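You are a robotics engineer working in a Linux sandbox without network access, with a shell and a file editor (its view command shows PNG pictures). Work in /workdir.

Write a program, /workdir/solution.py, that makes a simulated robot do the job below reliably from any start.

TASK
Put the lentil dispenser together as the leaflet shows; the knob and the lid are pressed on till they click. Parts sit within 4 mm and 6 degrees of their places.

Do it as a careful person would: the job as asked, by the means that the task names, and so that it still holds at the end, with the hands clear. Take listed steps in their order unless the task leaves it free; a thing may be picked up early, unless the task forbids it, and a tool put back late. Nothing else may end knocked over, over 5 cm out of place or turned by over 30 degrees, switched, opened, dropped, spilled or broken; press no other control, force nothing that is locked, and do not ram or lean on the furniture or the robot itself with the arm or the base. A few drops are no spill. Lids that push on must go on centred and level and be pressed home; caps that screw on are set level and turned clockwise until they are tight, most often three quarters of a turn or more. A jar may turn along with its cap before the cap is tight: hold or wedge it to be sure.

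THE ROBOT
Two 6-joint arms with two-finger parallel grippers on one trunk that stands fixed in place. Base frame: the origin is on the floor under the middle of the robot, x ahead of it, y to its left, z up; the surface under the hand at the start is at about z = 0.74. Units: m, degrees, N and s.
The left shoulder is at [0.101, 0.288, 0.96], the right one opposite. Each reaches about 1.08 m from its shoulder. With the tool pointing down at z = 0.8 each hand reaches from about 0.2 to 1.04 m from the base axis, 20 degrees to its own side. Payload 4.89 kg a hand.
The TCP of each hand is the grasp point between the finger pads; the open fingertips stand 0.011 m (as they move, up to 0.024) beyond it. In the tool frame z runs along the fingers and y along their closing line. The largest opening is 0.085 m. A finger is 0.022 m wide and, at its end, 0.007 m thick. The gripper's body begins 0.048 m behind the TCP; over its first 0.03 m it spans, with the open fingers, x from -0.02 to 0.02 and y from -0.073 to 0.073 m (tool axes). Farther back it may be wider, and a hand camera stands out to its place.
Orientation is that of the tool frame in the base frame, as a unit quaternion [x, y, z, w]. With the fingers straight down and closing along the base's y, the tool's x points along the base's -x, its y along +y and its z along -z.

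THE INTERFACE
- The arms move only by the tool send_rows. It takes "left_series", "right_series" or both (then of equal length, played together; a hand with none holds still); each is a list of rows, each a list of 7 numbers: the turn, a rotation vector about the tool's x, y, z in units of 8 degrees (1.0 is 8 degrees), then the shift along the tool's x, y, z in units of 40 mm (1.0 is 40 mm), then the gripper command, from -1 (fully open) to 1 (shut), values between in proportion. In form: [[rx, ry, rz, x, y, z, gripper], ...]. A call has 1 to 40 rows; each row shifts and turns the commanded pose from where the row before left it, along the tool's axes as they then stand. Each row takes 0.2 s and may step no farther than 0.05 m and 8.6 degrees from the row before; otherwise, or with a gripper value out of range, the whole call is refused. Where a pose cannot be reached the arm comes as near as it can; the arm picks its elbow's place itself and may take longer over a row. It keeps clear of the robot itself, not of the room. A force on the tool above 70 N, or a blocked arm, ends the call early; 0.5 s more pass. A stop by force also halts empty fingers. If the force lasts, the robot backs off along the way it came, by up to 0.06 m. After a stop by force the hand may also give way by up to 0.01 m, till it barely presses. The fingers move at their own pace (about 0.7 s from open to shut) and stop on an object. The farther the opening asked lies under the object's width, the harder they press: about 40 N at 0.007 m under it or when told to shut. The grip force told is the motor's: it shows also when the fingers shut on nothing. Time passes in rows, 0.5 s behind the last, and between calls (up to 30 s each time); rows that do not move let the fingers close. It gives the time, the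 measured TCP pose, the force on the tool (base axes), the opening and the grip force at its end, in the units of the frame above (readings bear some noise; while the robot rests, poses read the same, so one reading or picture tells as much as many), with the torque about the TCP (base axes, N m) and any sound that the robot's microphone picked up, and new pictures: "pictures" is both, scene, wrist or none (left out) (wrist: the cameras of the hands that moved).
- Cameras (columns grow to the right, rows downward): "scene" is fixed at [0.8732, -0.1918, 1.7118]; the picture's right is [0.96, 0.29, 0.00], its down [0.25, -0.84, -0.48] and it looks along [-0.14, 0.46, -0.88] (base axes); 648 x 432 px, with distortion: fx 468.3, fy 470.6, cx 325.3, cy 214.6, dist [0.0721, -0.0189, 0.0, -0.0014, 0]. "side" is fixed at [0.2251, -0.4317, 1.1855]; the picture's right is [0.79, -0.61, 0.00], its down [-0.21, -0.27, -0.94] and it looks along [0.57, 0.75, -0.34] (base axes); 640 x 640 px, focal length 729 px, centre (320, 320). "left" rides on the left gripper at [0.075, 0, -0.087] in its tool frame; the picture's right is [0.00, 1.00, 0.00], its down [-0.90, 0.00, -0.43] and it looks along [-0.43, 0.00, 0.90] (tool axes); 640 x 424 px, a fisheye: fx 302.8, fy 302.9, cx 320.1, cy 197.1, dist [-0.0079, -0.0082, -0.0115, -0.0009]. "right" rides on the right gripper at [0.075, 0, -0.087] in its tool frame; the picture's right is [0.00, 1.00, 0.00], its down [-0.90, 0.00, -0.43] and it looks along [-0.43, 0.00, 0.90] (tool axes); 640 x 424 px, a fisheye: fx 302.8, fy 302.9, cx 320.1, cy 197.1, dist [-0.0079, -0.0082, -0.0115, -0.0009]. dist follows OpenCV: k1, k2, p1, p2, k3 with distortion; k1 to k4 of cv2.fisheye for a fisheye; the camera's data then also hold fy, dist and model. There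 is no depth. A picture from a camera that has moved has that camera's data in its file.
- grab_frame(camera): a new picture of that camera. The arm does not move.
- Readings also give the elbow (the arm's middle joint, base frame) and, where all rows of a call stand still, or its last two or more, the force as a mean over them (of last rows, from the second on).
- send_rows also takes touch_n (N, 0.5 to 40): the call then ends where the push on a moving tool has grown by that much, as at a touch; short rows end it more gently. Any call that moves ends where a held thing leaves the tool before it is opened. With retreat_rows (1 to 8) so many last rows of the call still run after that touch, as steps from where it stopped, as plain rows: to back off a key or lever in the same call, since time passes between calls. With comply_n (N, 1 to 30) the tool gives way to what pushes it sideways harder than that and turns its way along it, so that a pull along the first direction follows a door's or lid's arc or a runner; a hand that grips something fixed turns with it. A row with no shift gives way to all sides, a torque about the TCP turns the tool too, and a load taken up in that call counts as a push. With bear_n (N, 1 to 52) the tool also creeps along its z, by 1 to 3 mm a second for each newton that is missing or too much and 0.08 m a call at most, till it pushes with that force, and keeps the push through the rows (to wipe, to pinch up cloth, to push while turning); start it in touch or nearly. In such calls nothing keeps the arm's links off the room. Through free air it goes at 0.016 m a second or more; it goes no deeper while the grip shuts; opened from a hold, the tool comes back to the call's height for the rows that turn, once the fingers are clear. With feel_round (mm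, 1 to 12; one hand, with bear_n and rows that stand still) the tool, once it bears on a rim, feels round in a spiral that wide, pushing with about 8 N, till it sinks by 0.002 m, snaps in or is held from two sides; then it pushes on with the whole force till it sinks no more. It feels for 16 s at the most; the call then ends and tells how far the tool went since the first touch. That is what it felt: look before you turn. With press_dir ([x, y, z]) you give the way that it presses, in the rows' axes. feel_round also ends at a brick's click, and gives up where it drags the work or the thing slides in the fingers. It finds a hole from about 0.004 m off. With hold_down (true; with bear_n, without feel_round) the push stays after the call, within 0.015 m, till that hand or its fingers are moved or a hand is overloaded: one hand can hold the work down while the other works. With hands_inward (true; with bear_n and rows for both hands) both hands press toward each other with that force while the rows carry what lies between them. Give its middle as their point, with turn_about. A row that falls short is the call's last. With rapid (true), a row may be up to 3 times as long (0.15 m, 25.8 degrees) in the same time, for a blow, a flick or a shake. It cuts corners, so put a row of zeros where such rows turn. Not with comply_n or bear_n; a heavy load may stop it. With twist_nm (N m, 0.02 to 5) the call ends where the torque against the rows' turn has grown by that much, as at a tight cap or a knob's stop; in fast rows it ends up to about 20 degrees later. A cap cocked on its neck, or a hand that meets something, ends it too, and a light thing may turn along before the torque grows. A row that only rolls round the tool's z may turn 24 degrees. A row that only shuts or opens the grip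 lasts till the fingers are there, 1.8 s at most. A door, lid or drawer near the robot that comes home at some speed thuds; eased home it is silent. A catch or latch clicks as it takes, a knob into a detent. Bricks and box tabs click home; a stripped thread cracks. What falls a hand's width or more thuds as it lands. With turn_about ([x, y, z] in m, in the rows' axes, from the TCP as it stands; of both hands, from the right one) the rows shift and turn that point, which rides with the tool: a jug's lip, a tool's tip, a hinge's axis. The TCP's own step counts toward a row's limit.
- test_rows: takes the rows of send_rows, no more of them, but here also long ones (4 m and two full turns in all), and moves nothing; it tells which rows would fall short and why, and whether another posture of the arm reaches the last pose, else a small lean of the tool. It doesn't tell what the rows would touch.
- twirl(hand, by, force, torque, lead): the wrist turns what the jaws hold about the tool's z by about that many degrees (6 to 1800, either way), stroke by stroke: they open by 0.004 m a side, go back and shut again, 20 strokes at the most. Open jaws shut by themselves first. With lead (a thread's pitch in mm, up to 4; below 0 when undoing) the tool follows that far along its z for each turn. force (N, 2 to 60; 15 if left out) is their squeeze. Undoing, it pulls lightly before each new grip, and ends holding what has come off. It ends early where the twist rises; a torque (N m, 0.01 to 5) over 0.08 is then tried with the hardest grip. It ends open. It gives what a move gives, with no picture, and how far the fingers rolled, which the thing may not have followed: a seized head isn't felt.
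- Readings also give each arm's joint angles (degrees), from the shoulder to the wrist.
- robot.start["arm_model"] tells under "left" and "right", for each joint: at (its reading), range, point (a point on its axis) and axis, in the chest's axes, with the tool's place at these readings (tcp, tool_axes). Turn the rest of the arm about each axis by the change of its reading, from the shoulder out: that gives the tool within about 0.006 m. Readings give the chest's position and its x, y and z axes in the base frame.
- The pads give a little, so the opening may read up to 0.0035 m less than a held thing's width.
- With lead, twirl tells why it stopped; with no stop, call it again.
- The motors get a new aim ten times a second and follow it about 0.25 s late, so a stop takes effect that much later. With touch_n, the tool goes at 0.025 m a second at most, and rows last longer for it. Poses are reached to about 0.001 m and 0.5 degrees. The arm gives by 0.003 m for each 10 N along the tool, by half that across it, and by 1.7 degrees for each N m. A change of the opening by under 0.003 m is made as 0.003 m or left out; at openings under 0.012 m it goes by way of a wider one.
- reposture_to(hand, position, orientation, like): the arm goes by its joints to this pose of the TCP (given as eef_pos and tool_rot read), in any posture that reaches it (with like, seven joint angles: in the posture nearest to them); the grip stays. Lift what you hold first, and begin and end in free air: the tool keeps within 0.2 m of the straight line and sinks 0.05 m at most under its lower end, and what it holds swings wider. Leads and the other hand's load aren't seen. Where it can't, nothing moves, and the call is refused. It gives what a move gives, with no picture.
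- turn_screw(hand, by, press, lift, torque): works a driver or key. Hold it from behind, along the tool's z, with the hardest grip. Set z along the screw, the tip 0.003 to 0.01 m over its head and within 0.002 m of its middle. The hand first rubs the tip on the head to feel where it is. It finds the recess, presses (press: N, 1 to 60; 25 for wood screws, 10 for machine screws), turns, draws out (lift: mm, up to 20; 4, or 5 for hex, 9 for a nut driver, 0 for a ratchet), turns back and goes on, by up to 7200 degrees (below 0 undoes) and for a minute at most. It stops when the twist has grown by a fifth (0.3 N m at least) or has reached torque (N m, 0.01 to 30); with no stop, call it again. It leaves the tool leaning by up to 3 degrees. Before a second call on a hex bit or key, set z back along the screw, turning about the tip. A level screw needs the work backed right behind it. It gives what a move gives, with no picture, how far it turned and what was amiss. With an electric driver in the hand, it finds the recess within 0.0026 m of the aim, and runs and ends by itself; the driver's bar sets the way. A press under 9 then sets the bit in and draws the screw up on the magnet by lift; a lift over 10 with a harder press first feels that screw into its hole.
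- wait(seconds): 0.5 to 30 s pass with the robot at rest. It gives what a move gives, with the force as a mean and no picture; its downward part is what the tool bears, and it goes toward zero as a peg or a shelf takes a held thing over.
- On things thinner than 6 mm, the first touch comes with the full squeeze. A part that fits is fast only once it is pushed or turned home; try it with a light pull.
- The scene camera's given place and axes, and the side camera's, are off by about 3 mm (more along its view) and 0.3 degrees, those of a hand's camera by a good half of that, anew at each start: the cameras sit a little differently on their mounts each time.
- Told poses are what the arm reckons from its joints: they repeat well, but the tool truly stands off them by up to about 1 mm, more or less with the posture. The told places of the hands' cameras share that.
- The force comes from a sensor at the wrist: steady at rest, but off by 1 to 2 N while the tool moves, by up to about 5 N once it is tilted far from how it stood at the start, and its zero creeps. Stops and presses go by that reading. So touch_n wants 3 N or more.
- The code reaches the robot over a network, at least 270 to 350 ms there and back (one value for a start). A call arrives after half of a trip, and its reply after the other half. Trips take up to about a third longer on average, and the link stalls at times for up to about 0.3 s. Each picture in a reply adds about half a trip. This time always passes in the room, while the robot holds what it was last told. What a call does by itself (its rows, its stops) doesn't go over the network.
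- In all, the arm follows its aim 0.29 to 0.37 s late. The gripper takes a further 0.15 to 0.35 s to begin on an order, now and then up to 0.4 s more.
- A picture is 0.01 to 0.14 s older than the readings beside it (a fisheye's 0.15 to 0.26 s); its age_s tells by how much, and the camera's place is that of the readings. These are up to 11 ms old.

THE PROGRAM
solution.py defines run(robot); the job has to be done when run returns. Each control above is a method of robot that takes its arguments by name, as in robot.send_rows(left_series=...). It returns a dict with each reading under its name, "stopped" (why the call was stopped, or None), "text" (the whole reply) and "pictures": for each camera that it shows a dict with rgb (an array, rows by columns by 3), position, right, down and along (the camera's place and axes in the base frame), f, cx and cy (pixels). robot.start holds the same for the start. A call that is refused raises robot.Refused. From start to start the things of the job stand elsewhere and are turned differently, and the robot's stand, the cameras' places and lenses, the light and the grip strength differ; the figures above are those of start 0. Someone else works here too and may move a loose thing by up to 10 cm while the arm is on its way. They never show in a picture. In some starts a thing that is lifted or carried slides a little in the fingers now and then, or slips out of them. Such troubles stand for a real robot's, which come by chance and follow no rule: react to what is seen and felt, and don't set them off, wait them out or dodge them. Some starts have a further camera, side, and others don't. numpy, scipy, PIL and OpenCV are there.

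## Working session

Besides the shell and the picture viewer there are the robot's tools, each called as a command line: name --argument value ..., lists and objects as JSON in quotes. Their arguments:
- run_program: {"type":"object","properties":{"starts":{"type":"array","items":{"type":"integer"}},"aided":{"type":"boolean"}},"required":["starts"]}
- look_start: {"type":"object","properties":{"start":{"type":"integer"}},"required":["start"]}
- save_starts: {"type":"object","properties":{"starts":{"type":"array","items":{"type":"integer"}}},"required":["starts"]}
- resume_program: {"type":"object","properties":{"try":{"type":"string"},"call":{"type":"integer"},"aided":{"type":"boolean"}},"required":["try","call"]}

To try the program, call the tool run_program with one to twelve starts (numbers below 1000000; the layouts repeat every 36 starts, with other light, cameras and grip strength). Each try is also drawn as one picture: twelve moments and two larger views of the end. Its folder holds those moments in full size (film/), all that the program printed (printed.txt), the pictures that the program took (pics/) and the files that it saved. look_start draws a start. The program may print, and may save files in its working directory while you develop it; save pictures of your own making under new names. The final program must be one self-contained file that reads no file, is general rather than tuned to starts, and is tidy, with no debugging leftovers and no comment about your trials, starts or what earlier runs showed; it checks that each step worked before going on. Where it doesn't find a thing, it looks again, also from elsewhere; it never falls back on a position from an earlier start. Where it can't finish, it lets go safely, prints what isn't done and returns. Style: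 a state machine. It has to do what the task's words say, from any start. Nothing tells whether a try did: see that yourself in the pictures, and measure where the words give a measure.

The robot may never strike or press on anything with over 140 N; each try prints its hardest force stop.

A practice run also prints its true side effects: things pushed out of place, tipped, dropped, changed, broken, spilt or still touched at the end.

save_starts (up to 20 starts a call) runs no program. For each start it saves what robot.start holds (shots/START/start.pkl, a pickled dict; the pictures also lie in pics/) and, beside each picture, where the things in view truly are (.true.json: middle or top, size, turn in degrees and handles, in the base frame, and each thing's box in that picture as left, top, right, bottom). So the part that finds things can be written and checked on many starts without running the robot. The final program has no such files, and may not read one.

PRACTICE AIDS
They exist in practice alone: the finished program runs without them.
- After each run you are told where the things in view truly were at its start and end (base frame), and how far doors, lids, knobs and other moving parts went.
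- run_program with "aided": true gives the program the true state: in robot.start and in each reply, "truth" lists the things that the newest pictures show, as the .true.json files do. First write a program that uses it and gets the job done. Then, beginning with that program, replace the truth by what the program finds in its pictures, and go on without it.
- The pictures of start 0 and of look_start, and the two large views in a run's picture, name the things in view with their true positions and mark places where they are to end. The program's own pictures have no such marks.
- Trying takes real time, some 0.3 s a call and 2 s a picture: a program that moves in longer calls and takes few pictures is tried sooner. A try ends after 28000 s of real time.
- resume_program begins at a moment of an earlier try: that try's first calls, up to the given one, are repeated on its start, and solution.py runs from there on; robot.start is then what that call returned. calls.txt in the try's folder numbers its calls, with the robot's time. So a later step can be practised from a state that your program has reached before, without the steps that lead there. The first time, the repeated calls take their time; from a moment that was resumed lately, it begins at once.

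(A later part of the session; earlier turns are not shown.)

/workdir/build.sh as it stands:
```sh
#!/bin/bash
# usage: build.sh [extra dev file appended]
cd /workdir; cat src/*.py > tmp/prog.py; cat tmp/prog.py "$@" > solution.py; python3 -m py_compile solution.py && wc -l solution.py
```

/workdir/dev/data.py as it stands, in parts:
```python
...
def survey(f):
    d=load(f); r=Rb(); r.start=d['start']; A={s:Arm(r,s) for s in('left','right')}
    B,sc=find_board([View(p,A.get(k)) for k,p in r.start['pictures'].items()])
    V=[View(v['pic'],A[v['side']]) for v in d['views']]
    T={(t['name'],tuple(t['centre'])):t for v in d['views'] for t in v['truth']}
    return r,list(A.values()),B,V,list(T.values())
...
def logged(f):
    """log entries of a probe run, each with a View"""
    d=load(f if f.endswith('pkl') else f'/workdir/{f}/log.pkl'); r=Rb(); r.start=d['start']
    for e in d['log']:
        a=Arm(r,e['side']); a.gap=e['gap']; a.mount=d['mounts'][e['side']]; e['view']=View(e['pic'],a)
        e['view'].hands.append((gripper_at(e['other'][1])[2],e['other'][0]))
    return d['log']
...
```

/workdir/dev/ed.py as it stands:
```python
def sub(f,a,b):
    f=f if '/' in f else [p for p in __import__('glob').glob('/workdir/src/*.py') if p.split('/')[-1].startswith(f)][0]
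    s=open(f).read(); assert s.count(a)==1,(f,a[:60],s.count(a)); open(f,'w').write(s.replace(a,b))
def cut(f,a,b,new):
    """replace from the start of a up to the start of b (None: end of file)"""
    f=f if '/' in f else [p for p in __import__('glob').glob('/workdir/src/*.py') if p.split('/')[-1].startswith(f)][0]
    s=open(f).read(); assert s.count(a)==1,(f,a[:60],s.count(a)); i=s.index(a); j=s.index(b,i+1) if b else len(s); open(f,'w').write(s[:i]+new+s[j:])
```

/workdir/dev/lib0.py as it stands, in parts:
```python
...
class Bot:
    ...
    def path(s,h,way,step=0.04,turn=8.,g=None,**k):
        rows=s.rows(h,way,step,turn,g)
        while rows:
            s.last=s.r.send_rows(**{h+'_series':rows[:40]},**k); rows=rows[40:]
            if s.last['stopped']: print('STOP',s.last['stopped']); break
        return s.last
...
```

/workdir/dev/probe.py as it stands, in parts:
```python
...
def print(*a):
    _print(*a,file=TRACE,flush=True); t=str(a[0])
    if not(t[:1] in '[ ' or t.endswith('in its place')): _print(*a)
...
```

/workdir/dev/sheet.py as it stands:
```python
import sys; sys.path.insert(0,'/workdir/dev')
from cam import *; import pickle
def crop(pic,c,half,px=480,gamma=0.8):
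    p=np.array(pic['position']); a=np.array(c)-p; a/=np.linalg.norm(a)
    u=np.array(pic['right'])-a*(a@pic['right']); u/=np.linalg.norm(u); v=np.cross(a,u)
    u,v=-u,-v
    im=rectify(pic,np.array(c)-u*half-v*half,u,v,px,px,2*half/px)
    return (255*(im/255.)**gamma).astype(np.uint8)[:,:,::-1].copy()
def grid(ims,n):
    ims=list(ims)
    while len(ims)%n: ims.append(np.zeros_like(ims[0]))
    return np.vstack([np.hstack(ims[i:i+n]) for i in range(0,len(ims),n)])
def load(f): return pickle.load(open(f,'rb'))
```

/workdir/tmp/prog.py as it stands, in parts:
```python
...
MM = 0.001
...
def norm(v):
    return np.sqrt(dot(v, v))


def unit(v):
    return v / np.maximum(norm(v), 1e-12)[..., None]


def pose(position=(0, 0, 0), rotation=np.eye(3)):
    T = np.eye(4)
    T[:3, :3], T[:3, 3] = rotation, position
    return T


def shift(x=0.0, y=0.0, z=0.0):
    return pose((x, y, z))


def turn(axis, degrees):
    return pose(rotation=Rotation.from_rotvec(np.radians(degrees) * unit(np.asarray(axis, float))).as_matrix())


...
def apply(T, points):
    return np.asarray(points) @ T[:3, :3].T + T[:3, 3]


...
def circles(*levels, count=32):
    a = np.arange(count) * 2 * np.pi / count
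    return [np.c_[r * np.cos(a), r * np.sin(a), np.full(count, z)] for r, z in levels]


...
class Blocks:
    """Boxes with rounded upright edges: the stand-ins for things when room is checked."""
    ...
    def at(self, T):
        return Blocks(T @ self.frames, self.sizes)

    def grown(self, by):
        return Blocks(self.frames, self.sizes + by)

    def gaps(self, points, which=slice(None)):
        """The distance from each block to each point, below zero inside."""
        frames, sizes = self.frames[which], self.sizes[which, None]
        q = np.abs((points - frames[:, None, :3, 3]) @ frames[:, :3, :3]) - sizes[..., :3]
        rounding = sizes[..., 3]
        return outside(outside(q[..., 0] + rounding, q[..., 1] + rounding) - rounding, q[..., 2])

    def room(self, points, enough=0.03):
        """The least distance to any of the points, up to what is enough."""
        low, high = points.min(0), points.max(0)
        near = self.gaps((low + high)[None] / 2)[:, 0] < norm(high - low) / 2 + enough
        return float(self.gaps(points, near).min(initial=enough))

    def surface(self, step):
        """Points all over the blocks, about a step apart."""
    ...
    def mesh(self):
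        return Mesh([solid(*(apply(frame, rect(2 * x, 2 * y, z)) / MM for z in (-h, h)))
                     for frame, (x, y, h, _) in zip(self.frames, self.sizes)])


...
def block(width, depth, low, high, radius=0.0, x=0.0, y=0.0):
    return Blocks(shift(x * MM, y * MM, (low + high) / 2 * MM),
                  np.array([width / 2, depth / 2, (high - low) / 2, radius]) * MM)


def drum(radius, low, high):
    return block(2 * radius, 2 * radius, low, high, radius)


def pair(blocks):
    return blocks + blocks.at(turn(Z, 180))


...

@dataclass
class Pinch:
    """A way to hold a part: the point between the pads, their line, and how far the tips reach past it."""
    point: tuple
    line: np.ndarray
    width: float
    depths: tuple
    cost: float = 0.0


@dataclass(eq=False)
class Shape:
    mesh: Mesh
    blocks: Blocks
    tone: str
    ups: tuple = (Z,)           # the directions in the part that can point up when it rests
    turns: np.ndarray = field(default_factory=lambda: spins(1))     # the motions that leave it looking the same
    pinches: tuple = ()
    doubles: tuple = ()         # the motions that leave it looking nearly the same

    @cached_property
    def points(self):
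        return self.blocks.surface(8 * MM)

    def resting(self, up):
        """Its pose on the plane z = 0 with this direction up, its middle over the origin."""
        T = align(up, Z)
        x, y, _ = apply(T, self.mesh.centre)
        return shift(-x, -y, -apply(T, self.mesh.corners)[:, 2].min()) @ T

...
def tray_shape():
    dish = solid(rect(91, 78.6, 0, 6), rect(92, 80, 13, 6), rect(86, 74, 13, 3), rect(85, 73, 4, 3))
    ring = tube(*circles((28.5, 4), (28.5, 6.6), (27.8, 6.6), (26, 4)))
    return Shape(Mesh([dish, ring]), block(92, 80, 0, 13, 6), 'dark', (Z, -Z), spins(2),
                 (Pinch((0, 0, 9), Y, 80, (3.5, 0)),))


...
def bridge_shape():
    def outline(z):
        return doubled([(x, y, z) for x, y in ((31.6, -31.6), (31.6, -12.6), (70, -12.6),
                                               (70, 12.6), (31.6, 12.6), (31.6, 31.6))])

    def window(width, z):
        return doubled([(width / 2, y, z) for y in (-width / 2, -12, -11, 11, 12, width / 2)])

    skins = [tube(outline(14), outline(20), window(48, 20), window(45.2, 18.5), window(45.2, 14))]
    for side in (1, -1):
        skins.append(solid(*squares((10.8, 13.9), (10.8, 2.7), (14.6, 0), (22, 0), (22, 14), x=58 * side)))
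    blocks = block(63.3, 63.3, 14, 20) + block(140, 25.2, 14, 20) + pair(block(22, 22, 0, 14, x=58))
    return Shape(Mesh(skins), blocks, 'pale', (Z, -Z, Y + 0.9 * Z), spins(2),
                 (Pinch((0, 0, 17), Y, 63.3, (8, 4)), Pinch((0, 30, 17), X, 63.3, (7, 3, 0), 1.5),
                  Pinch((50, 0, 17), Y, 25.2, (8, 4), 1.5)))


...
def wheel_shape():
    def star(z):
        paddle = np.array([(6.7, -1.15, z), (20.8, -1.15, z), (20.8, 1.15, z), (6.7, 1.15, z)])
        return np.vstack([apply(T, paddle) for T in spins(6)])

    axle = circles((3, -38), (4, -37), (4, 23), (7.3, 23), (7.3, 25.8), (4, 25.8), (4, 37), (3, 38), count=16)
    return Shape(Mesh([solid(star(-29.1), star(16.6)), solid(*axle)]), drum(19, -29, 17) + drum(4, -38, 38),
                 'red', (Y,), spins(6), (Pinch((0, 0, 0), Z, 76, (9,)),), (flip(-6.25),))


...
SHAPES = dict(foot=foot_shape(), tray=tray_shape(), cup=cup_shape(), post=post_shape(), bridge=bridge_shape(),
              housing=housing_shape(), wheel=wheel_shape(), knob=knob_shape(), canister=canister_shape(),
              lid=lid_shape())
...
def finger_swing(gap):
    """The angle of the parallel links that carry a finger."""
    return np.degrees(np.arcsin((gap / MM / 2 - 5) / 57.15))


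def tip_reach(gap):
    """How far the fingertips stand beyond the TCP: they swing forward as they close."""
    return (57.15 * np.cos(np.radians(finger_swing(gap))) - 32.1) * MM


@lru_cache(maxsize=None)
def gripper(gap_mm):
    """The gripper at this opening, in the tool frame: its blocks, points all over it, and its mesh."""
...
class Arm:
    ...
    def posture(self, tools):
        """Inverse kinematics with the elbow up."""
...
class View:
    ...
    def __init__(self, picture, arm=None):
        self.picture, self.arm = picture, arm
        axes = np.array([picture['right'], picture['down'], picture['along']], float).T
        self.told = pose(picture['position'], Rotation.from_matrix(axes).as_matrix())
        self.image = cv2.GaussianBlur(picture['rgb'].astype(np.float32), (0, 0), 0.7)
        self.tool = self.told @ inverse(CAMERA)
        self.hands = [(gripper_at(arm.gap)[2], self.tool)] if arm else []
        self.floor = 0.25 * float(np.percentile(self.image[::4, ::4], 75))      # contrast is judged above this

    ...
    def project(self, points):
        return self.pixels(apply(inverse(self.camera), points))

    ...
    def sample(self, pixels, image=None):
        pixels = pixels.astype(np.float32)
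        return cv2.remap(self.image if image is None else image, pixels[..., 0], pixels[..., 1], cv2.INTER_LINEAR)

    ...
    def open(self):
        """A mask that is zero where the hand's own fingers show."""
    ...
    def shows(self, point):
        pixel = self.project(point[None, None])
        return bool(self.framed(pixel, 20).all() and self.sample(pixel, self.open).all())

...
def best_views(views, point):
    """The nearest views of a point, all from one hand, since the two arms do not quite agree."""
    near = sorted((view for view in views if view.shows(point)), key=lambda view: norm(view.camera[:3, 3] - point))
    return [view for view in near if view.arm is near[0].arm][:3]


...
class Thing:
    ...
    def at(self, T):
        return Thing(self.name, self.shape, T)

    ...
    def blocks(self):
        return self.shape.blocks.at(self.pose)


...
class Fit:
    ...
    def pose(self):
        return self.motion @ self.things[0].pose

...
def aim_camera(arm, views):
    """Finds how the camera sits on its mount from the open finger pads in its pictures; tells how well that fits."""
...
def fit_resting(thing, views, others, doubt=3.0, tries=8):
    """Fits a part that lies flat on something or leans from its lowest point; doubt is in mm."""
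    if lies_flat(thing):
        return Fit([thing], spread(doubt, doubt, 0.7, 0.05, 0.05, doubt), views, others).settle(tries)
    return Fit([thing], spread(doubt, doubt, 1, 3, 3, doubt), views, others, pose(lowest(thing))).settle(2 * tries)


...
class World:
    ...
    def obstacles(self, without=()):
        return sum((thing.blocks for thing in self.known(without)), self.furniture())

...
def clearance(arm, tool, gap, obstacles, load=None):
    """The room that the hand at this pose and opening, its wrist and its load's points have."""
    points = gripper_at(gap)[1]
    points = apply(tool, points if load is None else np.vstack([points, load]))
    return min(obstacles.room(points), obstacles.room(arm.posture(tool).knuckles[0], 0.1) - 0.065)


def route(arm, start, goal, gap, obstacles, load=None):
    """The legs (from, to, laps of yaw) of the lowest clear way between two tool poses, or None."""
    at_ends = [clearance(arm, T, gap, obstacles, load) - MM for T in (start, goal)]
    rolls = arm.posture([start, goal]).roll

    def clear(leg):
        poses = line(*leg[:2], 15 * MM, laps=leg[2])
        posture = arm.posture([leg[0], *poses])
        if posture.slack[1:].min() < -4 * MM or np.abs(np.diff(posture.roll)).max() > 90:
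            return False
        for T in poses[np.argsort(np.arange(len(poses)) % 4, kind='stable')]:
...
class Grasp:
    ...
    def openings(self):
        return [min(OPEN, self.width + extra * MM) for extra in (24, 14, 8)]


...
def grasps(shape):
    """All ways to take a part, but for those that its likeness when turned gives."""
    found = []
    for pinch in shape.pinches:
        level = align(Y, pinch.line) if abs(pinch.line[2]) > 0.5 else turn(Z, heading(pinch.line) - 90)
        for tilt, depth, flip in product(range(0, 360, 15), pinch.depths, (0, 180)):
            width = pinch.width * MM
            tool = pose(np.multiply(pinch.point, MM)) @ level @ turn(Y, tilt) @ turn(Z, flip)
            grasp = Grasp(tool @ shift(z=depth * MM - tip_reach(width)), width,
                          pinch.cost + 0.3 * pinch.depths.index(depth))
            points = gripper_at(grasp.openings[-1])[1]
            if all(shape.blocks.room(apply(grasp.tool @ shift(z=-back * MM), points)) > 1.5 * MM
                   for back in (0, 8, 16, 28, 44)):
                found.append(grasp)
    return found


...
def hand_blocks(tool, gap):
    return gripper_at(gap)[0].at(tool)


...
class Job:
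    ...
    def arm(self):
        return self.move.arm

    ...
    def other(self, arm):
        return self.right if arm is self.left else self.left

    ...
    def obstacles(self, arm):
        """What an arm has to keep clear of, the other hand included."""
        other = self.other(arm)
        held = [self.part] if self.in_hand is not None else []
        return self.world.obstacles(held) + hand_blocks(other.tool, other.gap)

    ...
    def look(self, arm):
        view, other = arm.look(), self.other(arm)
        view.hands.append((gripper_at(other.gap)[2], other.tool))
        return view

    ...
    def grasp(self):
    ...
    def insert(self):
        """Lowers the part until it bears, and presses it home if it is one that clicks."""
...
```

```bash
cd /workdir; ls runs | tail -12; cat runs/026_start17/printed.txt; tail -70 runs/026_start17/trace.txt | cut -c1-220; nproc; free -g
```

```text
020_start24
021_start24
022_start24
023_start24
024_start24
025_start1
025_start9
026_start0
026_start15
026_start17
026_start26
027_start26
approach: the cup lies otherwise than it seemed
the first post stopped 24.3 mm short
insert: the left hand fell short of its aim
carry: the left hand did not get where it was sent
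check: the first post is not seen where it should be
approach: the wheel is no longer where it was
the wheel stopped -2.1 mm short
the wheel stopped -2.0 mm short
the wheel stopped -2.2 mm short
the wheel stopped -2.1 mm short
the wheel stopped 17.6 mm short
the knob stopped -9.3 mm short
aim: the knob cannot be put in as it lies in the hand
set_aside: there is no room to put the knob down
finish: the right hand did not get where it was sent
Not done: the knob, the canister, the lid.
real s 1027 rows/pics [886.  75.] cpu 52 setbacks {'cup': 1, 'first post': 3, 'wheel': 1, 'knob': 3}
check: the first post is not seen where it should be
[149 t278] check 35  foot[-1.6  1.  -0.9] y-18 t0 tw[-1.7  0.4 -0.  -0.  -0.  -0.1]
[158 t298] search missing []
[158 t298] choose first post left final=True lean 0/0 open 34 c0.0
[161 t309] approach 41 firs[-1.9  0.5  0.1] y-90 t0
[171 t326] grasp 60 firs[-1.1  1.7  0.4] y-90 t0 gap10.0 w1.5
[173 t331] aim 57 58 71 firs[-1.9  1.1  0.2] y-107 t0 foot[-2.2  0.9 -0.7] y-18 t0 slip[-0.3 -0.2 -0.3 -0.1  0.5 -0.1]
     press 1.3:1/2 1.3:7/1 1.2:10/1 1.2:16/1 1.3:2/2 lat [ 0.3 -0.2  1.3]
the first post is in its place
[185 t350] check 61 58 firs[-1.3  0.9 -0.4] y-108 t0 foot[-2.1  0.8 -0.4] y-18 t0 tw[ 0.8  0.   0.2 -0.6  0.4  0.1]
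[185 t350] choose second post left final=True lean 0/0 open 34 c0.0
[187 t354] approach 60 seco[-2.   0.3  0. ] y-90 t0
[194 t366] grasp 55 seco[-1.7  0.8  0.3] y-90 t0 gap10.0 w1.2
[196 t372] aim 70 74 69 seco[-2.3  1.9 -0.1] y-108 t0 foot[-2.5  1.2 -0.5] y-18 t0 slip[-0.4 -0.2 -0.2  0.1 -0.3 -0.1]
     press 0.8:1/1 0.8:6/0 0.8:1/1 lat [ 0.4 -0.1  0.8]
the second post is in its place
[204 t385] check 70 52 seco[-2.5  1.1 -0. ] y-108 t0 foot[-2.6  1.1 -0. ] y-18 t0 tw[ 0.6 -0.1  0.1  0.1  0.1  0. ]
[204 t385] choose bridge left final=True lean 0/0 open 85 c0.1
[206 t389] approach 55 brid[-1.7  0.3  0.1] y-13 t0
[213 t403] grasp 67 brid[-1.4  1.2 -0.3] y-13 t0 gap63.2 w0.9
[215 t408] aim 60 61 72 brid[-0.9  1.3 -0.4] y-18 t1 foot[-2.2  1.  -0.6] y-18 t0 slip[-1.1 -0.1 -0.1  0.1  0.8 -0.1]
     press 0.8:0/1 0.8:4/1 0.5:7/1 0.9:0/0 lat [-0.6  0.2  0.9]
the bridge is in its place
[225 t424] check 70 58 brid[-1.5  1.1 -0.6] y-18 t0 foot[-2.5  1.  -0.6] y-18 t0 tw[ 0.5  0.1  0.3  0.1  0.5 -0.4]
[225 t424] choose housing left final=True lean 0/0 open 80 c0.1
[227 t428] approach 56 hous[-1.3  1.2  0.2] y-144 t0
[235 t443] grasp 57 hous[-0.7  1.1 -0.3] y-144 t0 gap56.0 w1.1
[237 t449] aim 74 74 50 42 41 44 40 hous[-1.1  0.9 -0.5] y-18 t0 brid[-0.4  0.5 -0.7] y-18 t0 slip[-1.   0.   0.2  0.2  0.7 -0. ]
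     press 0.0:1/0 -0.1:6/0 0.0:0/1 lat [0.2 0.4 0. ]
the housing is in its place
[248 t468] check 52 49 39 50 38 76 hous[-0.4  0.3 -0.6] y-19 t0 brid[-0.4  0.3 -0.6] y-18 t0 tw[-0.3  0.6  0.7 -0.8 -0.4 -0.4]
[248 t468] choose wheel left final=True lean 0/0 open 85 c0.1
approach: the wheel is no longer where it was
[250 t476] approach 8 
[258 t490] search missing []
[258 t490] choose wheel left final=True lean 0/0 open 85 c0.0
[260 t495] approach 46 whee[-0.8  0.3 -0.9] y-30 t90
[267 t509] grasp 68 whee[-0.1  0.4 -1. ] y-30 t90 gap75.6 w0.5
[271 t517] aim 45 43 70 68 69 45 36 49 43 whee[-0.4  0.9 -1.5] y-18 t90 hous[-1.2  1.4  0.1] y-18 t0 slip[-1.5 -0.3  0.8 -0.   0.9  0.9]
     press -1.9:0/1 -2.1:5/1 -1.9:0/1 lat [-0.9 -0.2 -1.9]
the wheel stopped -2.1 mm short
[279 t532] aim 69 68 69 46 37 48 46 whee[-0.4  0.4 -1.5] y-17 t90 hous[-1.3  1.4 -0. ] y-18 t0 slip[-0.1 -0.   0.1  0.1  0.1  0.1]
     press -1.9:3/0 -2.0:6/0 -1.8:2/0 lat [-1.2 -1.  -1.8]
the wheel stopped -2.0 mm short
[289 t550] aim 68 67 69 44 36 46 45 whee[ 0.2  0.3 -1.5] y-18 t90 hous[-1.5  1.4  0.2] y-18 t0 slip[-0.1 -0.   0.   0.1  0.2  0.1]
     press -2.1:-0/1 -2.2:5/1 -2.1:-0/1 lat [ 0.6  0.5 -2.1]
the wheel stopped -2.2 mm short
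[297 t565] aim 69 68 67 43 35 46 43 whee[ 0.1  0.3 -2.2] y-18 t90 hous[-1.2  0.6  0.1] y-18 t0 slip[ 0.  -0.  -0.   0.1 -0.1  0.1]
     press -2.0:3/1 -2.1:5/1 -1.9:0/1 lat [ 0.2  0.  -1.9]
the wheel stopped -2.1 mm short
[305 t580] aim 71 70 65 43 37 44 43 whee[-0.3  1.1 -1.7] y-18 t90 hous[-1.1  0.9  0.3] y-18 t0 slip[ 0.   0.  -0.   0.1 -0.1  0. ]
     press 20.8:0/1 20.3:3/1 19.8:7/2 18.8:11/3 18.1:14/5 17.6:15/5 18.7:2/2 lat [ 0.2 -3.1 18.8]
the wheel stopped 17.6 mm short
[316 t598] aim 70 69 67 45 37 52 44 whee[-0.4  0.9 -1.6] y-17 t90 hous[-0.5  1.2 -0.2] y-18 t0 slip[-0.1  0.1  0.   0.1 -0.1  0. ]
     press -1.5:0/0 -1.7:5/1 -1.5:0/1 lat [-0.2 -0.1 -1.5]
the wheel is in its place
[327 t618] check 71 44 37 44 39 43 whee[-0.7  2.4 -0.5] y-18 t90 hous[-1.8  1.2 -0.6] y-18 t0 tw[ 0.8 -2.4  0.2  0.2  0.1 -1.1]
[327 t618] choose knob right final=True lean 30/60 open 52 c0.0
[330 t627] approach 56 knob[ 0.1 -2.5 -0.1] y39 t180
[339 t643] grasp 68 knob[ 0.8 -2.8 -0. ] y39 t180 gap26.8 w1.0
[347 t661] hold_housing 35 knob[ -0.2  -0.8 -30. ] y40 t180
[355 t677] aim 52 50 63 65 58 48 49 52 53 knob[1.5 1.4 1.6] y163 t89 hous[ 1.2 -2.7  0.3] y-18 t0 slip[-1.7 -0.   2.5 -0.   1.5 -0.1] cpu7
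     press 6.4:1/0h0.0 6.2:2/0h1.0 5.0:6/1h1.6 5.3:11/2h1.4 5.9:15/2h0.9 5.5:19/3h1.1 5.7:23/3h0.9 5.8:29/4h0.8 5.9:33/4h0.6 5.5:38/4h0.7 5.3:40/3h0.6 4.6:42/5h-1.0 0.0:31/2h-5.9 -1.3:30/1h-4.7 -3.0:30/1h-2.6 -3.9:31/1h-
the knob stopped -9.3 mm short
aim: the knob cannot be put in as it lies in the hand
[384 t723] aim 52 61 43 54 53 46 43 50 59 knob[2. 2. 2.] y165 t87 hous[ 1.6 -3.1  0.2] y-18 t2 slip[  6.1  -0.  -12.7  -0.    0.8  -0. ] cpu5
set_aside: there is no room to put the knob down
finish: the right hand did not get where it was sent
Not done: the knob, the canister, the lid.
real s 1027 rows/pics [886.  75.] cpu 52 setbacks {'cup': 1, 'first post': 3, 'wheel': 1, 'knob': 3}
2
               total        used        free      shared  buff/cache   available
Mem:               3           0           3           0           0           3
Swap:              0           0           0
```

```bash
cd /workdir; head -42 runs/026_start17/trace.txt | cut -c1-260; sed -n 125,150p runs/026_start17/calls.txt | cut -c1-250; tail -12 runs/026_start17/calls.txt | cut -c1-250; ls runs/026_start17
```

```text
[20 t41] survey missing [] cpu12
[20 t41] choose foot left final=True lean 0/0 open 46 c0.2
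[22 t62] approach 62 foot[-1.1  0.2 -1.1] y2 t0
[31 t78] grasp 67 foot[-0.8  0.7 -1.1] y2 t0 gap22.0 w13.2
[33 t81] aim 65 65 foot[-1.   1.4  0.1] y-18 t1 slip[-0.6 -0.2  0.3 -0.6  0.7  0.1]
     press 0.8:0/1 -0.4:5/2 -0.3:11/0 -0.4:18/2 -0.6:5/2 lat [-0.1  0.5 -0.6]
[46 t102] check 65 foot[-1.6  1.1 -1.1] y-18 t0 tw[-0.9  0.1 -0.3 -0.   0.  -0.1]
[46 t102] choose tray left final=True lean 0/0 open 85 c0.5
[48 t106] approach 87 tray[-0.5  0.6 -0.2] y-90 t0
[55 t119] grasp 81 tray[-0.9  1.  -0.6] y-90 t0 gap80.0 w0.9
[57 t124] aim 80 80 71 tray[-0.4  1.  -1.9] y162 t0 foot[-1.9  1.2 -1.2] y-18 t0 slip[-0.3 -0.1  0.3  0.2  0.3  0.1]
     press -0.3:1/1 -0.3:5/2 -0.4:-0/1 lat [ 0.6 -1.  -0.4]
the tray is in its place
[68 t142] check 77 75 tray[-0.3  1.  -0.6] y162 t0 foot[-2.3  1.  -1.1] y-18 t0 tw[-0.4  0.1  0.   0.4  0.7 -0.2]
[68 t142] choose cup left final=False lean 45/40 open 76 c11.1
approach: the cup lies otherwise than it seemed
[70 t148] approach 61 cup[-3.1 -0.1 -0.8] y150 t0
[72 t152] choose cup left final=True lean 0/0 open 78 c0.0
[74 t155] approach 47 cup[-1.2  0.4 -0.3] y150 t0
[82 t170] grasp 64 cup[-1.5  0.7  0. ] y150 t0 gap52.8 w0.0
[84 t176] aim 67 68 79 cup[-1.8  1.1  0.2] y116 t0 tray[-0.1  1.  -0.8] y162 t0 slip[-0.4 -0.1 -0.4  0.2  0.1 -0.1]
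     press 1.7:1/1 1.6:4/0 1.6:10/1 1.5:15/0 1.7:1/1 lat [-0.1  0.1  1.7]
the cup is in its place
[94 t192] check 74 48 cup[-1.4  0.5 -1.3] y115 t0 tray[-1.4  0.5 -0.8] y162 t0 tw[-0.1 -0.   0.5 -0.1 -0.5  0. ]
[94 t192] choose first post left final=True lean 0/0 open 34 c0.0
[96 t196] approach 60 firs[-1.9  0.2  0.1] y-90 t0
[103 t208] grasp 60 firs[-1.8  0.6  0.2] y-90 t0 gap10.0 w0.9
[107 t214] aim 56 64 71 60 67 67 firs[-6.2  2.8  6. ] y-108 t7 foot[-1.8  0.9 -0.9] y-18 t0 slip[-2.  -0.3 -5.9 -0.   7.2 -0.4]
     press 24.2:-1/1 24.3:3/1 24.3:9/2 24.3:-3/1 lat [ 0.3 -0.5 24.3]
the first post stopped 24.3 mm short
[123 t236] aim 61 69 67 71 73 66 firs[-8.2  3.5 13.4] y-109 t8 foot[-1.6  1.  -0.9] y-18 t0 slip[-0.3 -0.2 -8.  -0.3  1.3  0.2]
insert: the left hand fell short of its aim
carry: the left hand did not get where it was sent
[138 t260] aim 39 47 44 70 68 69 firs[-0.8  1.2  0. ] y-90 t0 foot[-1.6  1.  -0.9] y-18 t0 slip[  0.    0.1  -3.5   0.1 -14.9   0.1]
     press -0.4:1/1 -0.4:4/1 -0.4:1/0 lat [-0.5  0.6 -0.4]
check: the first post is not seen where it should be
[149 t278] check 35  foot[-1.6  1.  -0.9] y-18 t0 tw[-1.7  0.4 -0.  -0.  -0.  -0.1]
[158 t298] search missing []
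[158 t298] choose first post left final=True lean 0/0 open 34 c0.0
[161 t309] approach 41 firs[-1.9  0.5  0.1] y-90 t0
[171 t326] grasp 60 firs[-1.1  1.7  0.4] y-90 t0 gap10.0 w1.5
[173 t331] aim 57 58 71 firs[-1.9  1.1  0.2] y-107 t0 foot[-2.2  0.9 -0.7] y-18 t0 slip[-0.3 -0.2 -0.3 -0.1  0.5 -0.1]
125 239.9 s send_rows
126 241.3 s send_rows
127 242.9 s send_rows
128 244.5 s send_rows
129 246.1 s send_rows
130 250.4 s send_rows
131 252.0 s send_rows
132 253.6 s send_rows
133 255.0 s send_rows
134 255.4 s grab_frame
135 257.5 s send_rows
136 257.9 s grab_frame
137 260.0 s send_rows
138 260.4 s grab_frame
139 262.1 s send_rows
140 263.5 s send_rows
141 265.0 s send_rows
142 266.4 s send_rows
143 268.1 s send_rows
144 270.2 s send_rows
145 271.7 s send_rows
146 273.3 s send_rows
147 275.1 s send_rows
148 277.5 s send_rows
149 277.9 s grab_frame
150 279.7 s send_rows
383 722.7 s send_rows
384 723.0 s grab_frame
385 727.0 s send_rows
386 728.6 s send_rows
387 730.1 s send_rows
388 732.1 s send_rows
389 734.6 s send_rows
390 739.0 s send_rows
391 744.2 s send_rows
392 746.2 s send_rows
393 748.6 s send_rows
394 753.2 s send_rows
calls.txt
film
film.png
log.pkl
pics
printed.txt
solution.py
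trace.txt
```

```bash
cd /workdir; python3 - <<'E'
import pickle
s=pickle.load(open('shots/0/start.pkl','rb'))
print(s.keys())
m=s['arm_model']
for k in ('left','right'):
    print(k)
    for j in m[k]['joints'] if isinstance(m[k],dict) and 'joints' in m[k] else [m[k]]: print(j)
print(s['text'])
E
```

```text
dict_keys(['stopped', 'text', 't', 'left_eef_pos', 'left_tool_rot', 'left_contact_force', 'left_wrist_torque', 'left_finger_gap', 'left_grip_force', 'left_joint angles', 'left_elbow', 'right_eef_pos', 'right_tool_rot', 'right_contact_force', 'right_wrist_torque', 'right_finger_gap', 'right_grip_force', 'right_joint angles', 'right_elbow', 'chest position', 'chest axes', 'pictures', 'arm_model'])
left
{'at': [-17.23, -1.12, 0.0, 99.92, 98.78, 90.02, -17.25], 'range': [[-170.0, 170.0], [-95.0, 112.0], [0.0, 0.0], [2.0, 164.0], [-66.0, 273.0], [-170.0, 170.0], [-175.0, 175.0]], 'point': [[0.06, 0.42, 0.0], [0.1009, 0.2882, 0.0], [0.1009, 0.2882, 0.0], [0.0541, 0.4108, 0.4249], [0.4241, 0.5256, 0.3649], [0.4617, 0.4043, 0.3649], [0.5572, 0.434, 0.2649]], 'axis': [[0.0, 0.0, -1.0], [-0.2963, 0.9551, 0.0], [0.0, 0.0, 0.0], [-0.2963, 0.9551, 0.0], [0.2963, -0.9551, 0.0], [0.9551, 0.2963, -0.0003], [0.0004, -0.0002, 1.0]], 'slides': [False, False, False, False, False, False, False], 'tcp': [0.5572, 0.434, 0.1229], 'tool_axes': [[-1.0, 0.0003, 0.0004], [0.0003, 1.0, 0.0002], [-0.0004, 0.0002, -1.0]]}
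right
{'at': [19.0, 19.21, 0.0, 79.14, 98.3, 90.27, 19.16], 'range': [[-170.0, 170.0], [-95.0, 112.0], [0.0, 0.0], [2.0, 164.0], [-66.0, 273.0], [-170.0, 170.0], [-175.0, 175.0]], 'point': [[0.06, -0.42, 0.0], [0.0151, -0.2895, 0.0], [0.0151, -0.2895, 0.0], [0.1899, -0.3679, 0.4013], [0.5567, -0.2416, 0.3444], [0.5153, -0.1215, 0.3444], [0.6099, -0.0894, 0.2443]], 'axis': [[0.0, 0.0, 1.0], [-0.3256, 0.9455, 0.0], [0.0, 0.0, 0.0], [-0.3256, 0.9455, 0.0], [0.3256, -0.9455, 0.0], [-0.9455, -0.3256, 0.0009], [0.0006, -0.0047, -1.0]], 'slides': [False, False, False, False, False, False, False], 'tcp': [0.61, -0.0901, 0.1023], 'tool_axes': [[-1.0, 0.0028, -0.0007], [0.0028, 1.0, -0.0047], [0.0006, -0.0047, -1.0]]}
t: 0.0
left_eef_pos: [0.5573, 0.4339, 1.0828]
left_tool_rot: [0.0, 1.0, 0.0, 0.0]
left_contact_force: [0.0, 0.0, 0.0]
left_wrist_torque: [0.0, 0.0, 0.0]
left_finger_gap: 0.0851
left_grip_force: 0.0
left_joint angles: [-17.2, -1.1, 0.0, 99.9, 98.8, 90.0, -17.3]
left_elbow: [0.054, 0.4111, 1.3851]
right_eef_pos: [0.61, -0.0904, 1.0625]
right_tool_rot: [0.002, 1.0, -0.002, 0.0]
right_contact_force: [0.0, 0.0, 0.0]
right_wrist_torque: [0.0, 0.0, 0.0]
right_finger_gap: 0.0851
right_grip_force: 0.1
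right_joint angles: [19.0, 19.2, 0.0, 79.1, 98.3, 90.3, 19.2]
right_elbow: [0.19, -0.3681, 1.3611]
chest position: [0.0, 0.0, 0.96]
chest axes: [[1.0, -0.0004, 0.0], [0.0004, 1.0, 0.0], [0.0, 0.0, 1.0]]
```

```bash
cd /workdir; grep -n -i "joint" runs/025_start9/printed.txt runs/025_start9/trace.txt 2>/dev/null | cut -c1-330 | head -5; cut -c1-200 runs/026_start26/trace.txt | head -70; python3 tools_dump.py 2>/dev/null | head -3 | cut -c1-300; cat tools_dump.py
```

```text
runs/025_start9/printed.txt:28:   call 114 left hand out of reach, approached as far as the arm can: row 17 (row 17: joint 4 at its end (1 is at the shoulder); short by 0.003 m and 1.0 degrees)
[20 t41] survey missing [] cpu12
[20 t41] choose foot left final=True lean 0/0 open 46 c0.0
[22 t60] approach 76 foot[-0.4 -0.8 -1.2] y-90 t0
[32 t77] grasp 70 foot[-0.  -0.7 -1.5] y-90 t0 gap22.1 w14.0
[34 t79] aim 72 72 foot[ 0.7  0.  -1. ] y-81 t1 slip[-0.2 -0.1  1.1 -0.6  0.7  0.3]
     press 1.4:0/1 -0.0:2/1 -1.3:6/3 -1.3:13/1 -1.3:22/1 -1.2:3/2 lat [-1.2  0.3 -1.2]
[45 t96] check 73 foot[-0.6 -0.8 -1.2] y-80 t0 tw[-1.1 -1.  -0.3  0.   0.   0. ]
[45 t96] choose tray left final=True lean 0/0 open 85 c0.6
[47 t101] approach 88 tray[ 0.8 -1.4 -0.6] y-90 t0
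grasp: the fingers did not close squarely on the tray
[52 t111] grasp 81 tray[ 0.3 -0.7 -1.3] y-90 t0 gap0.0 w14.0
[56 t123] choose tray left final=True lean 0/0 open 85 c0.6
approach: the tray is no longer where it was
[58 t125] approach 5 
[66 t142] search missing ['tray']
[86 t187] search missing [] cpu5
[86 t187] choose lid left final=False lean 11/15 open 48 c0.9
   call 87 ['heard: thud'] None
[88 t198] approach 91 lid[ 0.   1.  -1.7] y-89 t25
[95 t211] grasp 83 lid[-0.   0.7 -3.5] y-89 t25 gap23.9 w0.9
[97 t216] aim 82 83 lid[ 0.6  0.3 -2.3] y0 t2 cani[-1.5 -0.2 -0.7] y-93 t0 slip[-0.2  0.1 -0.6 -0.2 -0.5  0.3]
     press -1.8:1/0 -1.9:4/0 -1.8:1/1 lat [ 0.6 -0.4 -1.8]
[108 t234] check 61 lid[-1.5  0.3 -0.3] y1 t0 cani[-1.5 -0.2 -0.7] y-93 t0 tw[-1.  -0.6 -0.8 -0.   0.   2. ]
[108 t234] choose tray left final=True lean 7/0 open 85 c0.9
approach: the tray is no longer where it was
[110 t238] approach 6 
[132 t287] search missing [] cpu4
[132 t287] choose lid left final=False lean 0/0 open 48 c1.1
approach: the lid is no longer where it was
[134 t297] approach 0 
[142 t312] search missing []
[142 t312] choose lid left final=False lean 5/0 open 48 c0.1
[144 t318] approach 69 lid[-1.2  2.4 13.1] y1 t0
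grasp: the fingers did not close squarely on the lid
[149 t328] grasp 57 lid[-2.9  3.9  9. ] y1 t0 gap0.0 w0.9
[153 t335] choose lid left final=False lean 2/0 open 48 c0.0
[155 t338] approach 71 lid[-1.2  4.3  7.3] y1 t0
[165 t356] grasp 51 lid[-1.2  3.8  6.9] y1 t0 gap22.5 w1.6
[169 t363] aim 44 75 86 86 lid[ 1.4 -0.2 -2.7] y45 t1 cani[-1.5 -0.2 -0.7] y-93 t0 slip[-2.6 -0.3  9.7  0.7 -1.9  0.3]
     press -3.0:2/0 -3.1:6/2 -3.0:2/1 lat [ 0.2  0.1 -3. ]
[177 t376] check 67 lid[ 0.  -0.9  0.1] y45 t0 cani[-1.5 -0.2 -0.7] y-93 t0 tw[ 0.1  0.3 -0.4 -0.   0.  -0.4]
[177 t376] choose tray left final=False lean 0/0 open 85 c0.4
approach: the tray is no longer where it was
[179 t381] approach 16 
choose: the tray is not found
Not done: the tray, the cup, the first post, the second post, the bridge, the housing, the wheel, the knob, the canister, the lid.
real s 433 rows/pics [332.  53.] cpu 36 setbacks {'tray': 5, 'lid': 2}
 0 px0.699,0.455 F  -56, -16   87|T   65, 160  -90|C  165, 262  113 t35z0.77|B   81, 394  -13 t8z0.759|H  120,-144  110|W  -61,-135  -90|K -126,-228  -94|Cn  124,-309   58|L  -29,-358  175|
 1 px0.699,0.455 F  -55,   1  113|T   65, 160  -90|C  -95, 354  118|B  106, 335  159|H  112,-150  103|W  -61,-135  -90|K  148,-287  110|Cn   64,-331   91|L  -72,-358   10|
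 2 px0.749,0.455 F   -0,   0  -90|T   69, 141  -18|C  -92, 359  158|B  108, 371 -175 t8z0.759|H   58,-144   61|W  -61,-135  -90|K   92,-271  175|Cn  -83,-302  -96|L   53,-372  -46|
import json,pickle,glob,sys
import numpy as np
def truth(s):
    T={}
    for f in glob.glob(f'shots/{s}/pics/*.true.json'):
        for t in json.load(open(f))['things']:
            T[(t['name'],tuple(t['centre']))]=t
    return [t for k,t in sorted(T.items())]
if __name__=='__main__':
  names=set()
  for s in range(36):
    T=truth(s)
    px=[t for t in T if t['name']=='post'][0]['centre']
    out=f'{s:2d} px{px[0]:.3f},{px[1]:.3f} '
    for n,a in [('dispenser foot','F'),('spill tray','T'),('catch cup','C'),('bridge','B'),('wheel housing','H'),('paddle wheel','W'),('turning knob','K'),('canister','Cn'),('canister lid','L')]:
        t=[t for t in T if t['name']==n]
        if not t: out+=f'{a} none|'; continue
        t=t[0]
        out+=f"{a} {(t['centre'][0]-px[0]-0.075)*1000:4.0f},{(t['centre'][1]-px[1]+0.135)*1000:4.0f} {t['yaw']:4.0f}"+(f" t{t['tilt']}z{t['centre'][2]}" if t['tilt'] and a!='W' else '')+'|'
    print(out)
    names|={t['name'] for t in T}
  print(names)
```

```bash
cd /workdir; cp -r src tmp/src_ctx_a
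python3 - <<'E'
import sys; sys.path.insert(0,'dev')
from ed import *
# collision radii
sub('b','''    def grown(self, by):
        return Blocks(self.frames, self.sizes + by)
''','''    def grown(self, by):
        return Blocks(self.frames, np.maximum(self.sizes + by, 0))
''')
sub('b','''    def room(self, points, enough=0.03):
        """The least distance to any of the points, up to what is enough."""
        low, high = points.min(0), points.max(0)
        near = self.gaps((low + high)[None] / 2)[:, 0] < norm(high - low) / 2 + enough
        return float(self.gaps(points, near).min(initial=enough))
''','''    def room(self, points, radii=0.0, enough=0.03):
        """The least distance to any of the balls round these points, up to what is enough."""
        low, high = points.min(0), points.max(0)
        near = self.gaps((low + high)[None] / 2)[:, 0] < norm(high - low) / 2 + np.max(radii) + enough
        return float((self.gaps(points, near) - radii).min(initial=enough))
''')
cut('b','@lru_cache(maxsize=None)\ndef gripper(gap_mm)',None,'''@dataclass
class Gripper:
    """The hand at one opening, in the tool frame: as blocks, as balls that line it, and as its camera sees it."""
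    blocks: Blocks
    points: np.ndarray
    radii: np.ndarray
    mesh: Mesh


@lru_cache(maxsize=None)
def gripper(gap_mm):
    h, e, swing = gap_mm / 2, tip_reach(gap_mm * MM) / MM, turn(X, -finger_swing(gap_mm * MM))
    pads = pair(block(22, 38, h, h + 7.5, 4, y=e - 19).at(turn(X, 90)))
    links = pair(block(16, 13, e - 50, e - 18, y=h + 8.5) + block(26, 28, e - 60, e - 42, y=h + 17)
                 + block(39, 13, -6, 63).at(shift(0, 12.7 * MM, -79 * MM) @ swing)
                 + block(28, 13, -12, 63).at(shift(0, 30.6 * MM, -86 * MM) @ swing))
    palm = block(40, 76, -95, -55) + drum(38, -142, -65) + pair(block(28, 36, -100, -70, y=55))
    camera = block(46, 44, -124, -76, x=81) + block(30, 30, -142, -110, x=50) + block(30, 30, -155, -125, x=-50)
    balls = ((pads.surface(4 * MM), 0), (links.grown(-2 * MM).surface(8 * MM), 2.5 * MM),
             ((palm + camera).grown(-5 * MM).surface(12 * MM), 7 * MM),
             (np.outer(np.arange(-300, -150, 20) * MM, Z), 48 * MM))
    return Gripper(pads + links + palm + camera + drum(45, -300, -142), np.vstack([points for points, _ in balls]),
                   np.concatenate([np.full(len(points), radius) for points, radius in balls]),
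                   (pads + links + palm).mesh())


def gripper_at(gap):
    return gripper(int(round(gap / MM)))
''')
sub('d','gripper_at(arm.gap)[2]','gripper_at(arm.gap).mesh')
sub('g','gripper_at(other.gap)[2]','gripper_at(other.gap).mesh')
sub('f','gripper_at(gap)[0]','gripper_at(gap).blocks')
cut('f','    points = gripper_at(gap)[1]\n','\n\ndef route','''    hand = gripper_at(gap)
    return min(obstacles.room(apply(tool, hand.points), hand.radii),
               obstacles.room(arm.posture(tool).knuckles[0], 0.065),
               np.inf if load is None else obstacles.room(apply(tool, load)))
''')
sub('f','''            points = gripper_at(grasp.openings[-1])[1]
            if all(shape.blocks.room(apply(grasp.tool @ shift(z=-back * MM), points)) > 1.5 * MM
''','''            hand = gripper_at(grasp.openings[-1])
            if all(shape.blocks.room(apply(grasp.tool @ shift(z=-back * MM), hand.points), hand.radii) > 1.2 * MM
''')
sub('dev/data.py',"gripper_at(e['other'][1])[2]","gripper_at(e['other'][1]).mesh")
# grasps
sub('b','(Pinch((0, 0, 9), Y, 80, (3.5, 0)),))','(Pinch((0, 0, 9), Y, 80, (4,)), Pinch((0, 0, 9), Y, 80, (1.5,), 4.0)))')
sub('b','Y, 63.3, (8, 4))','Y, 63.3, (12, 8, 4))')
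sub('b','Z, 76, (9,))','Z, 76, (13, 9))')
E
./build.sh; cat > tmp/t9.py <<'E'
import sys; sys.path[:0]=['/workdir/dev']
from data import *
def darkness(view,T,z):
    rings=np.array(circles((1.0,z),(2.5,z),(8,z),(10,z)))*MM
    g=view.sample(view.project(apply(T,rings))).mean(-1)
    return 1-g[:2].mean()/np.median(g[2:])
rows=[]
for run in ['runs/025_start1','runs/026_start0','runs/026_start15','runs/026_start17','runs/026_start26','runs/025_start9']:
    L=logged(run); t=[t for e in L for t in e['truth'] if t['name']=='turning knob'][0]
    out=''
    for e in L:
        P=(e.get('after') or e['poses'])['knob']
        if P is None: P=L[9]['poses']['knob']
        if P is None or abs(P[2,2])<.9 or e['in_hand'] is not None and e['name']=='knob': continue
        v=e['view']; c=apply(P,(0,0,.01))
        if not v.shows(c) or norm(c-v.camera[:3,3])>.4: continue
        th=Thing('knob',SHAPES['knob'],P); f=fit_resting(th,[v],[],3,8); P=f.pose
        z=20 if P[2,2]>0 else 0
        eye=unit(v.camera[:3,3]-c)
        if e['state'] in('survey','search') or e['name']=='knob': out+=f" {e['state'][:2]}{norm(c-v.camera[:3,3])*100:.0f}/{eye[2]:.1f}:{darkness(v,P,z):.2f}"
    print(run[5:],t['tilt'],out)
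for f in sorted(glob.glob('/workdir/runs/01[34]*/survey.pkl')):
    r,A,B,V,T=survey(f)
    for a in A: aim_camera(a,[v for v in V if v.arm is a][:3])
    t=[t for t in T if t['name']=='turning knob'][0]; P=pose(np.array(t['centre'])-(0,0,.01)); vs=best_views(V,np.array(t['centre']))
    P=fit_resting(Thing('knob',SHAPES['knob'],P),vs,[],3,8).pose
    print(f[14:26],t['tilt'],[round(float(darkness(v,P,20)),2) for v in vs])
E
python3 tmp/t9.py
```

```text
2118 solution.py
025_start1 0  su36/0.8:-0.07 su36/0.8:-0.24 su34/0.8:-0.10 ap20/1.0:0.02 gr14/0.9:-0.02
026_start0 0  su31/0.9:-0.07 su35/0.8:0.06 su37/0.8:-0.08 su35/0.8:-0.02 ap20/1.0:-0.04 gr14/1.0:-0.25
026_start15 0  su33/0.8:-0.11 su35/0.8:-0.11 su34/0.8:-0.00 su38/0.8:0.01
026_start17 180  su36/0.8:0.93 se34/0.9:0.90 se31/0.9:0.95 se30/1.0:0.95 ap20/1.0:0.96 gr14/1.0:0.92
026_start26 0  su29/1.0:-0.01 su31/0.9:-0.06 su33/0.9:-0.16 su34/0.8:0.10 su35/0.8:-0.01 se29/1.0:0.05 se31/0.9:0.03 se34/0.9:-0.08 se34/0.8:0.02 se32/0.9:0.03 se37/0.8:-0.04 se40/0.7:0.12 se32/0.9:-0.02 se32/0.9:-0.24 se28/1.0:-0.01 se28/1.0:-0.01
025_start9 0  su30/0.9:0.03 su33/0.8:-0.00 su36/0.8:-0.15 su35/0.8:0.01 se28/1.0:-0.09 se27/1.0:-0.01 se29/0.9:-0.19 se28/1.0:-0.09 se27/1.0:-0.05 se30/0.9:-0.16 se28/1.0:0.01 se29/1.0:0.08 se32/0.9:-0.04 se36/0.8:0.01 se37/0.8:-0.06 se37/0.8:0.02 se34/0.8:-0.26
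013_start0/s 0 [-0.09, 0.16]
013_start15/ 0 [-0.11, 0.11, -0.01]
013_start17/ 180 [0.89]
013_start26/ 0 [-0.12, -0.06, 0.11]
014_start40/ 0 [0.01, -0.0, 0.09]
014_start44/ 0 [0.01, 0.08, 0.24]
014_start48/ 0 [0.12, 0.14, 0.11]
014_start56/ 0 [-0.18, -0.18]
014_start57/ 0 [0.05, -0.06, 0.25]
014_start60/ 0 [-0.16, -0.43]
014_start65/ 0 [0.12, 0.35, -0.08]
014_start71/ 0 [-0.11, -0.09, 0.08]
```

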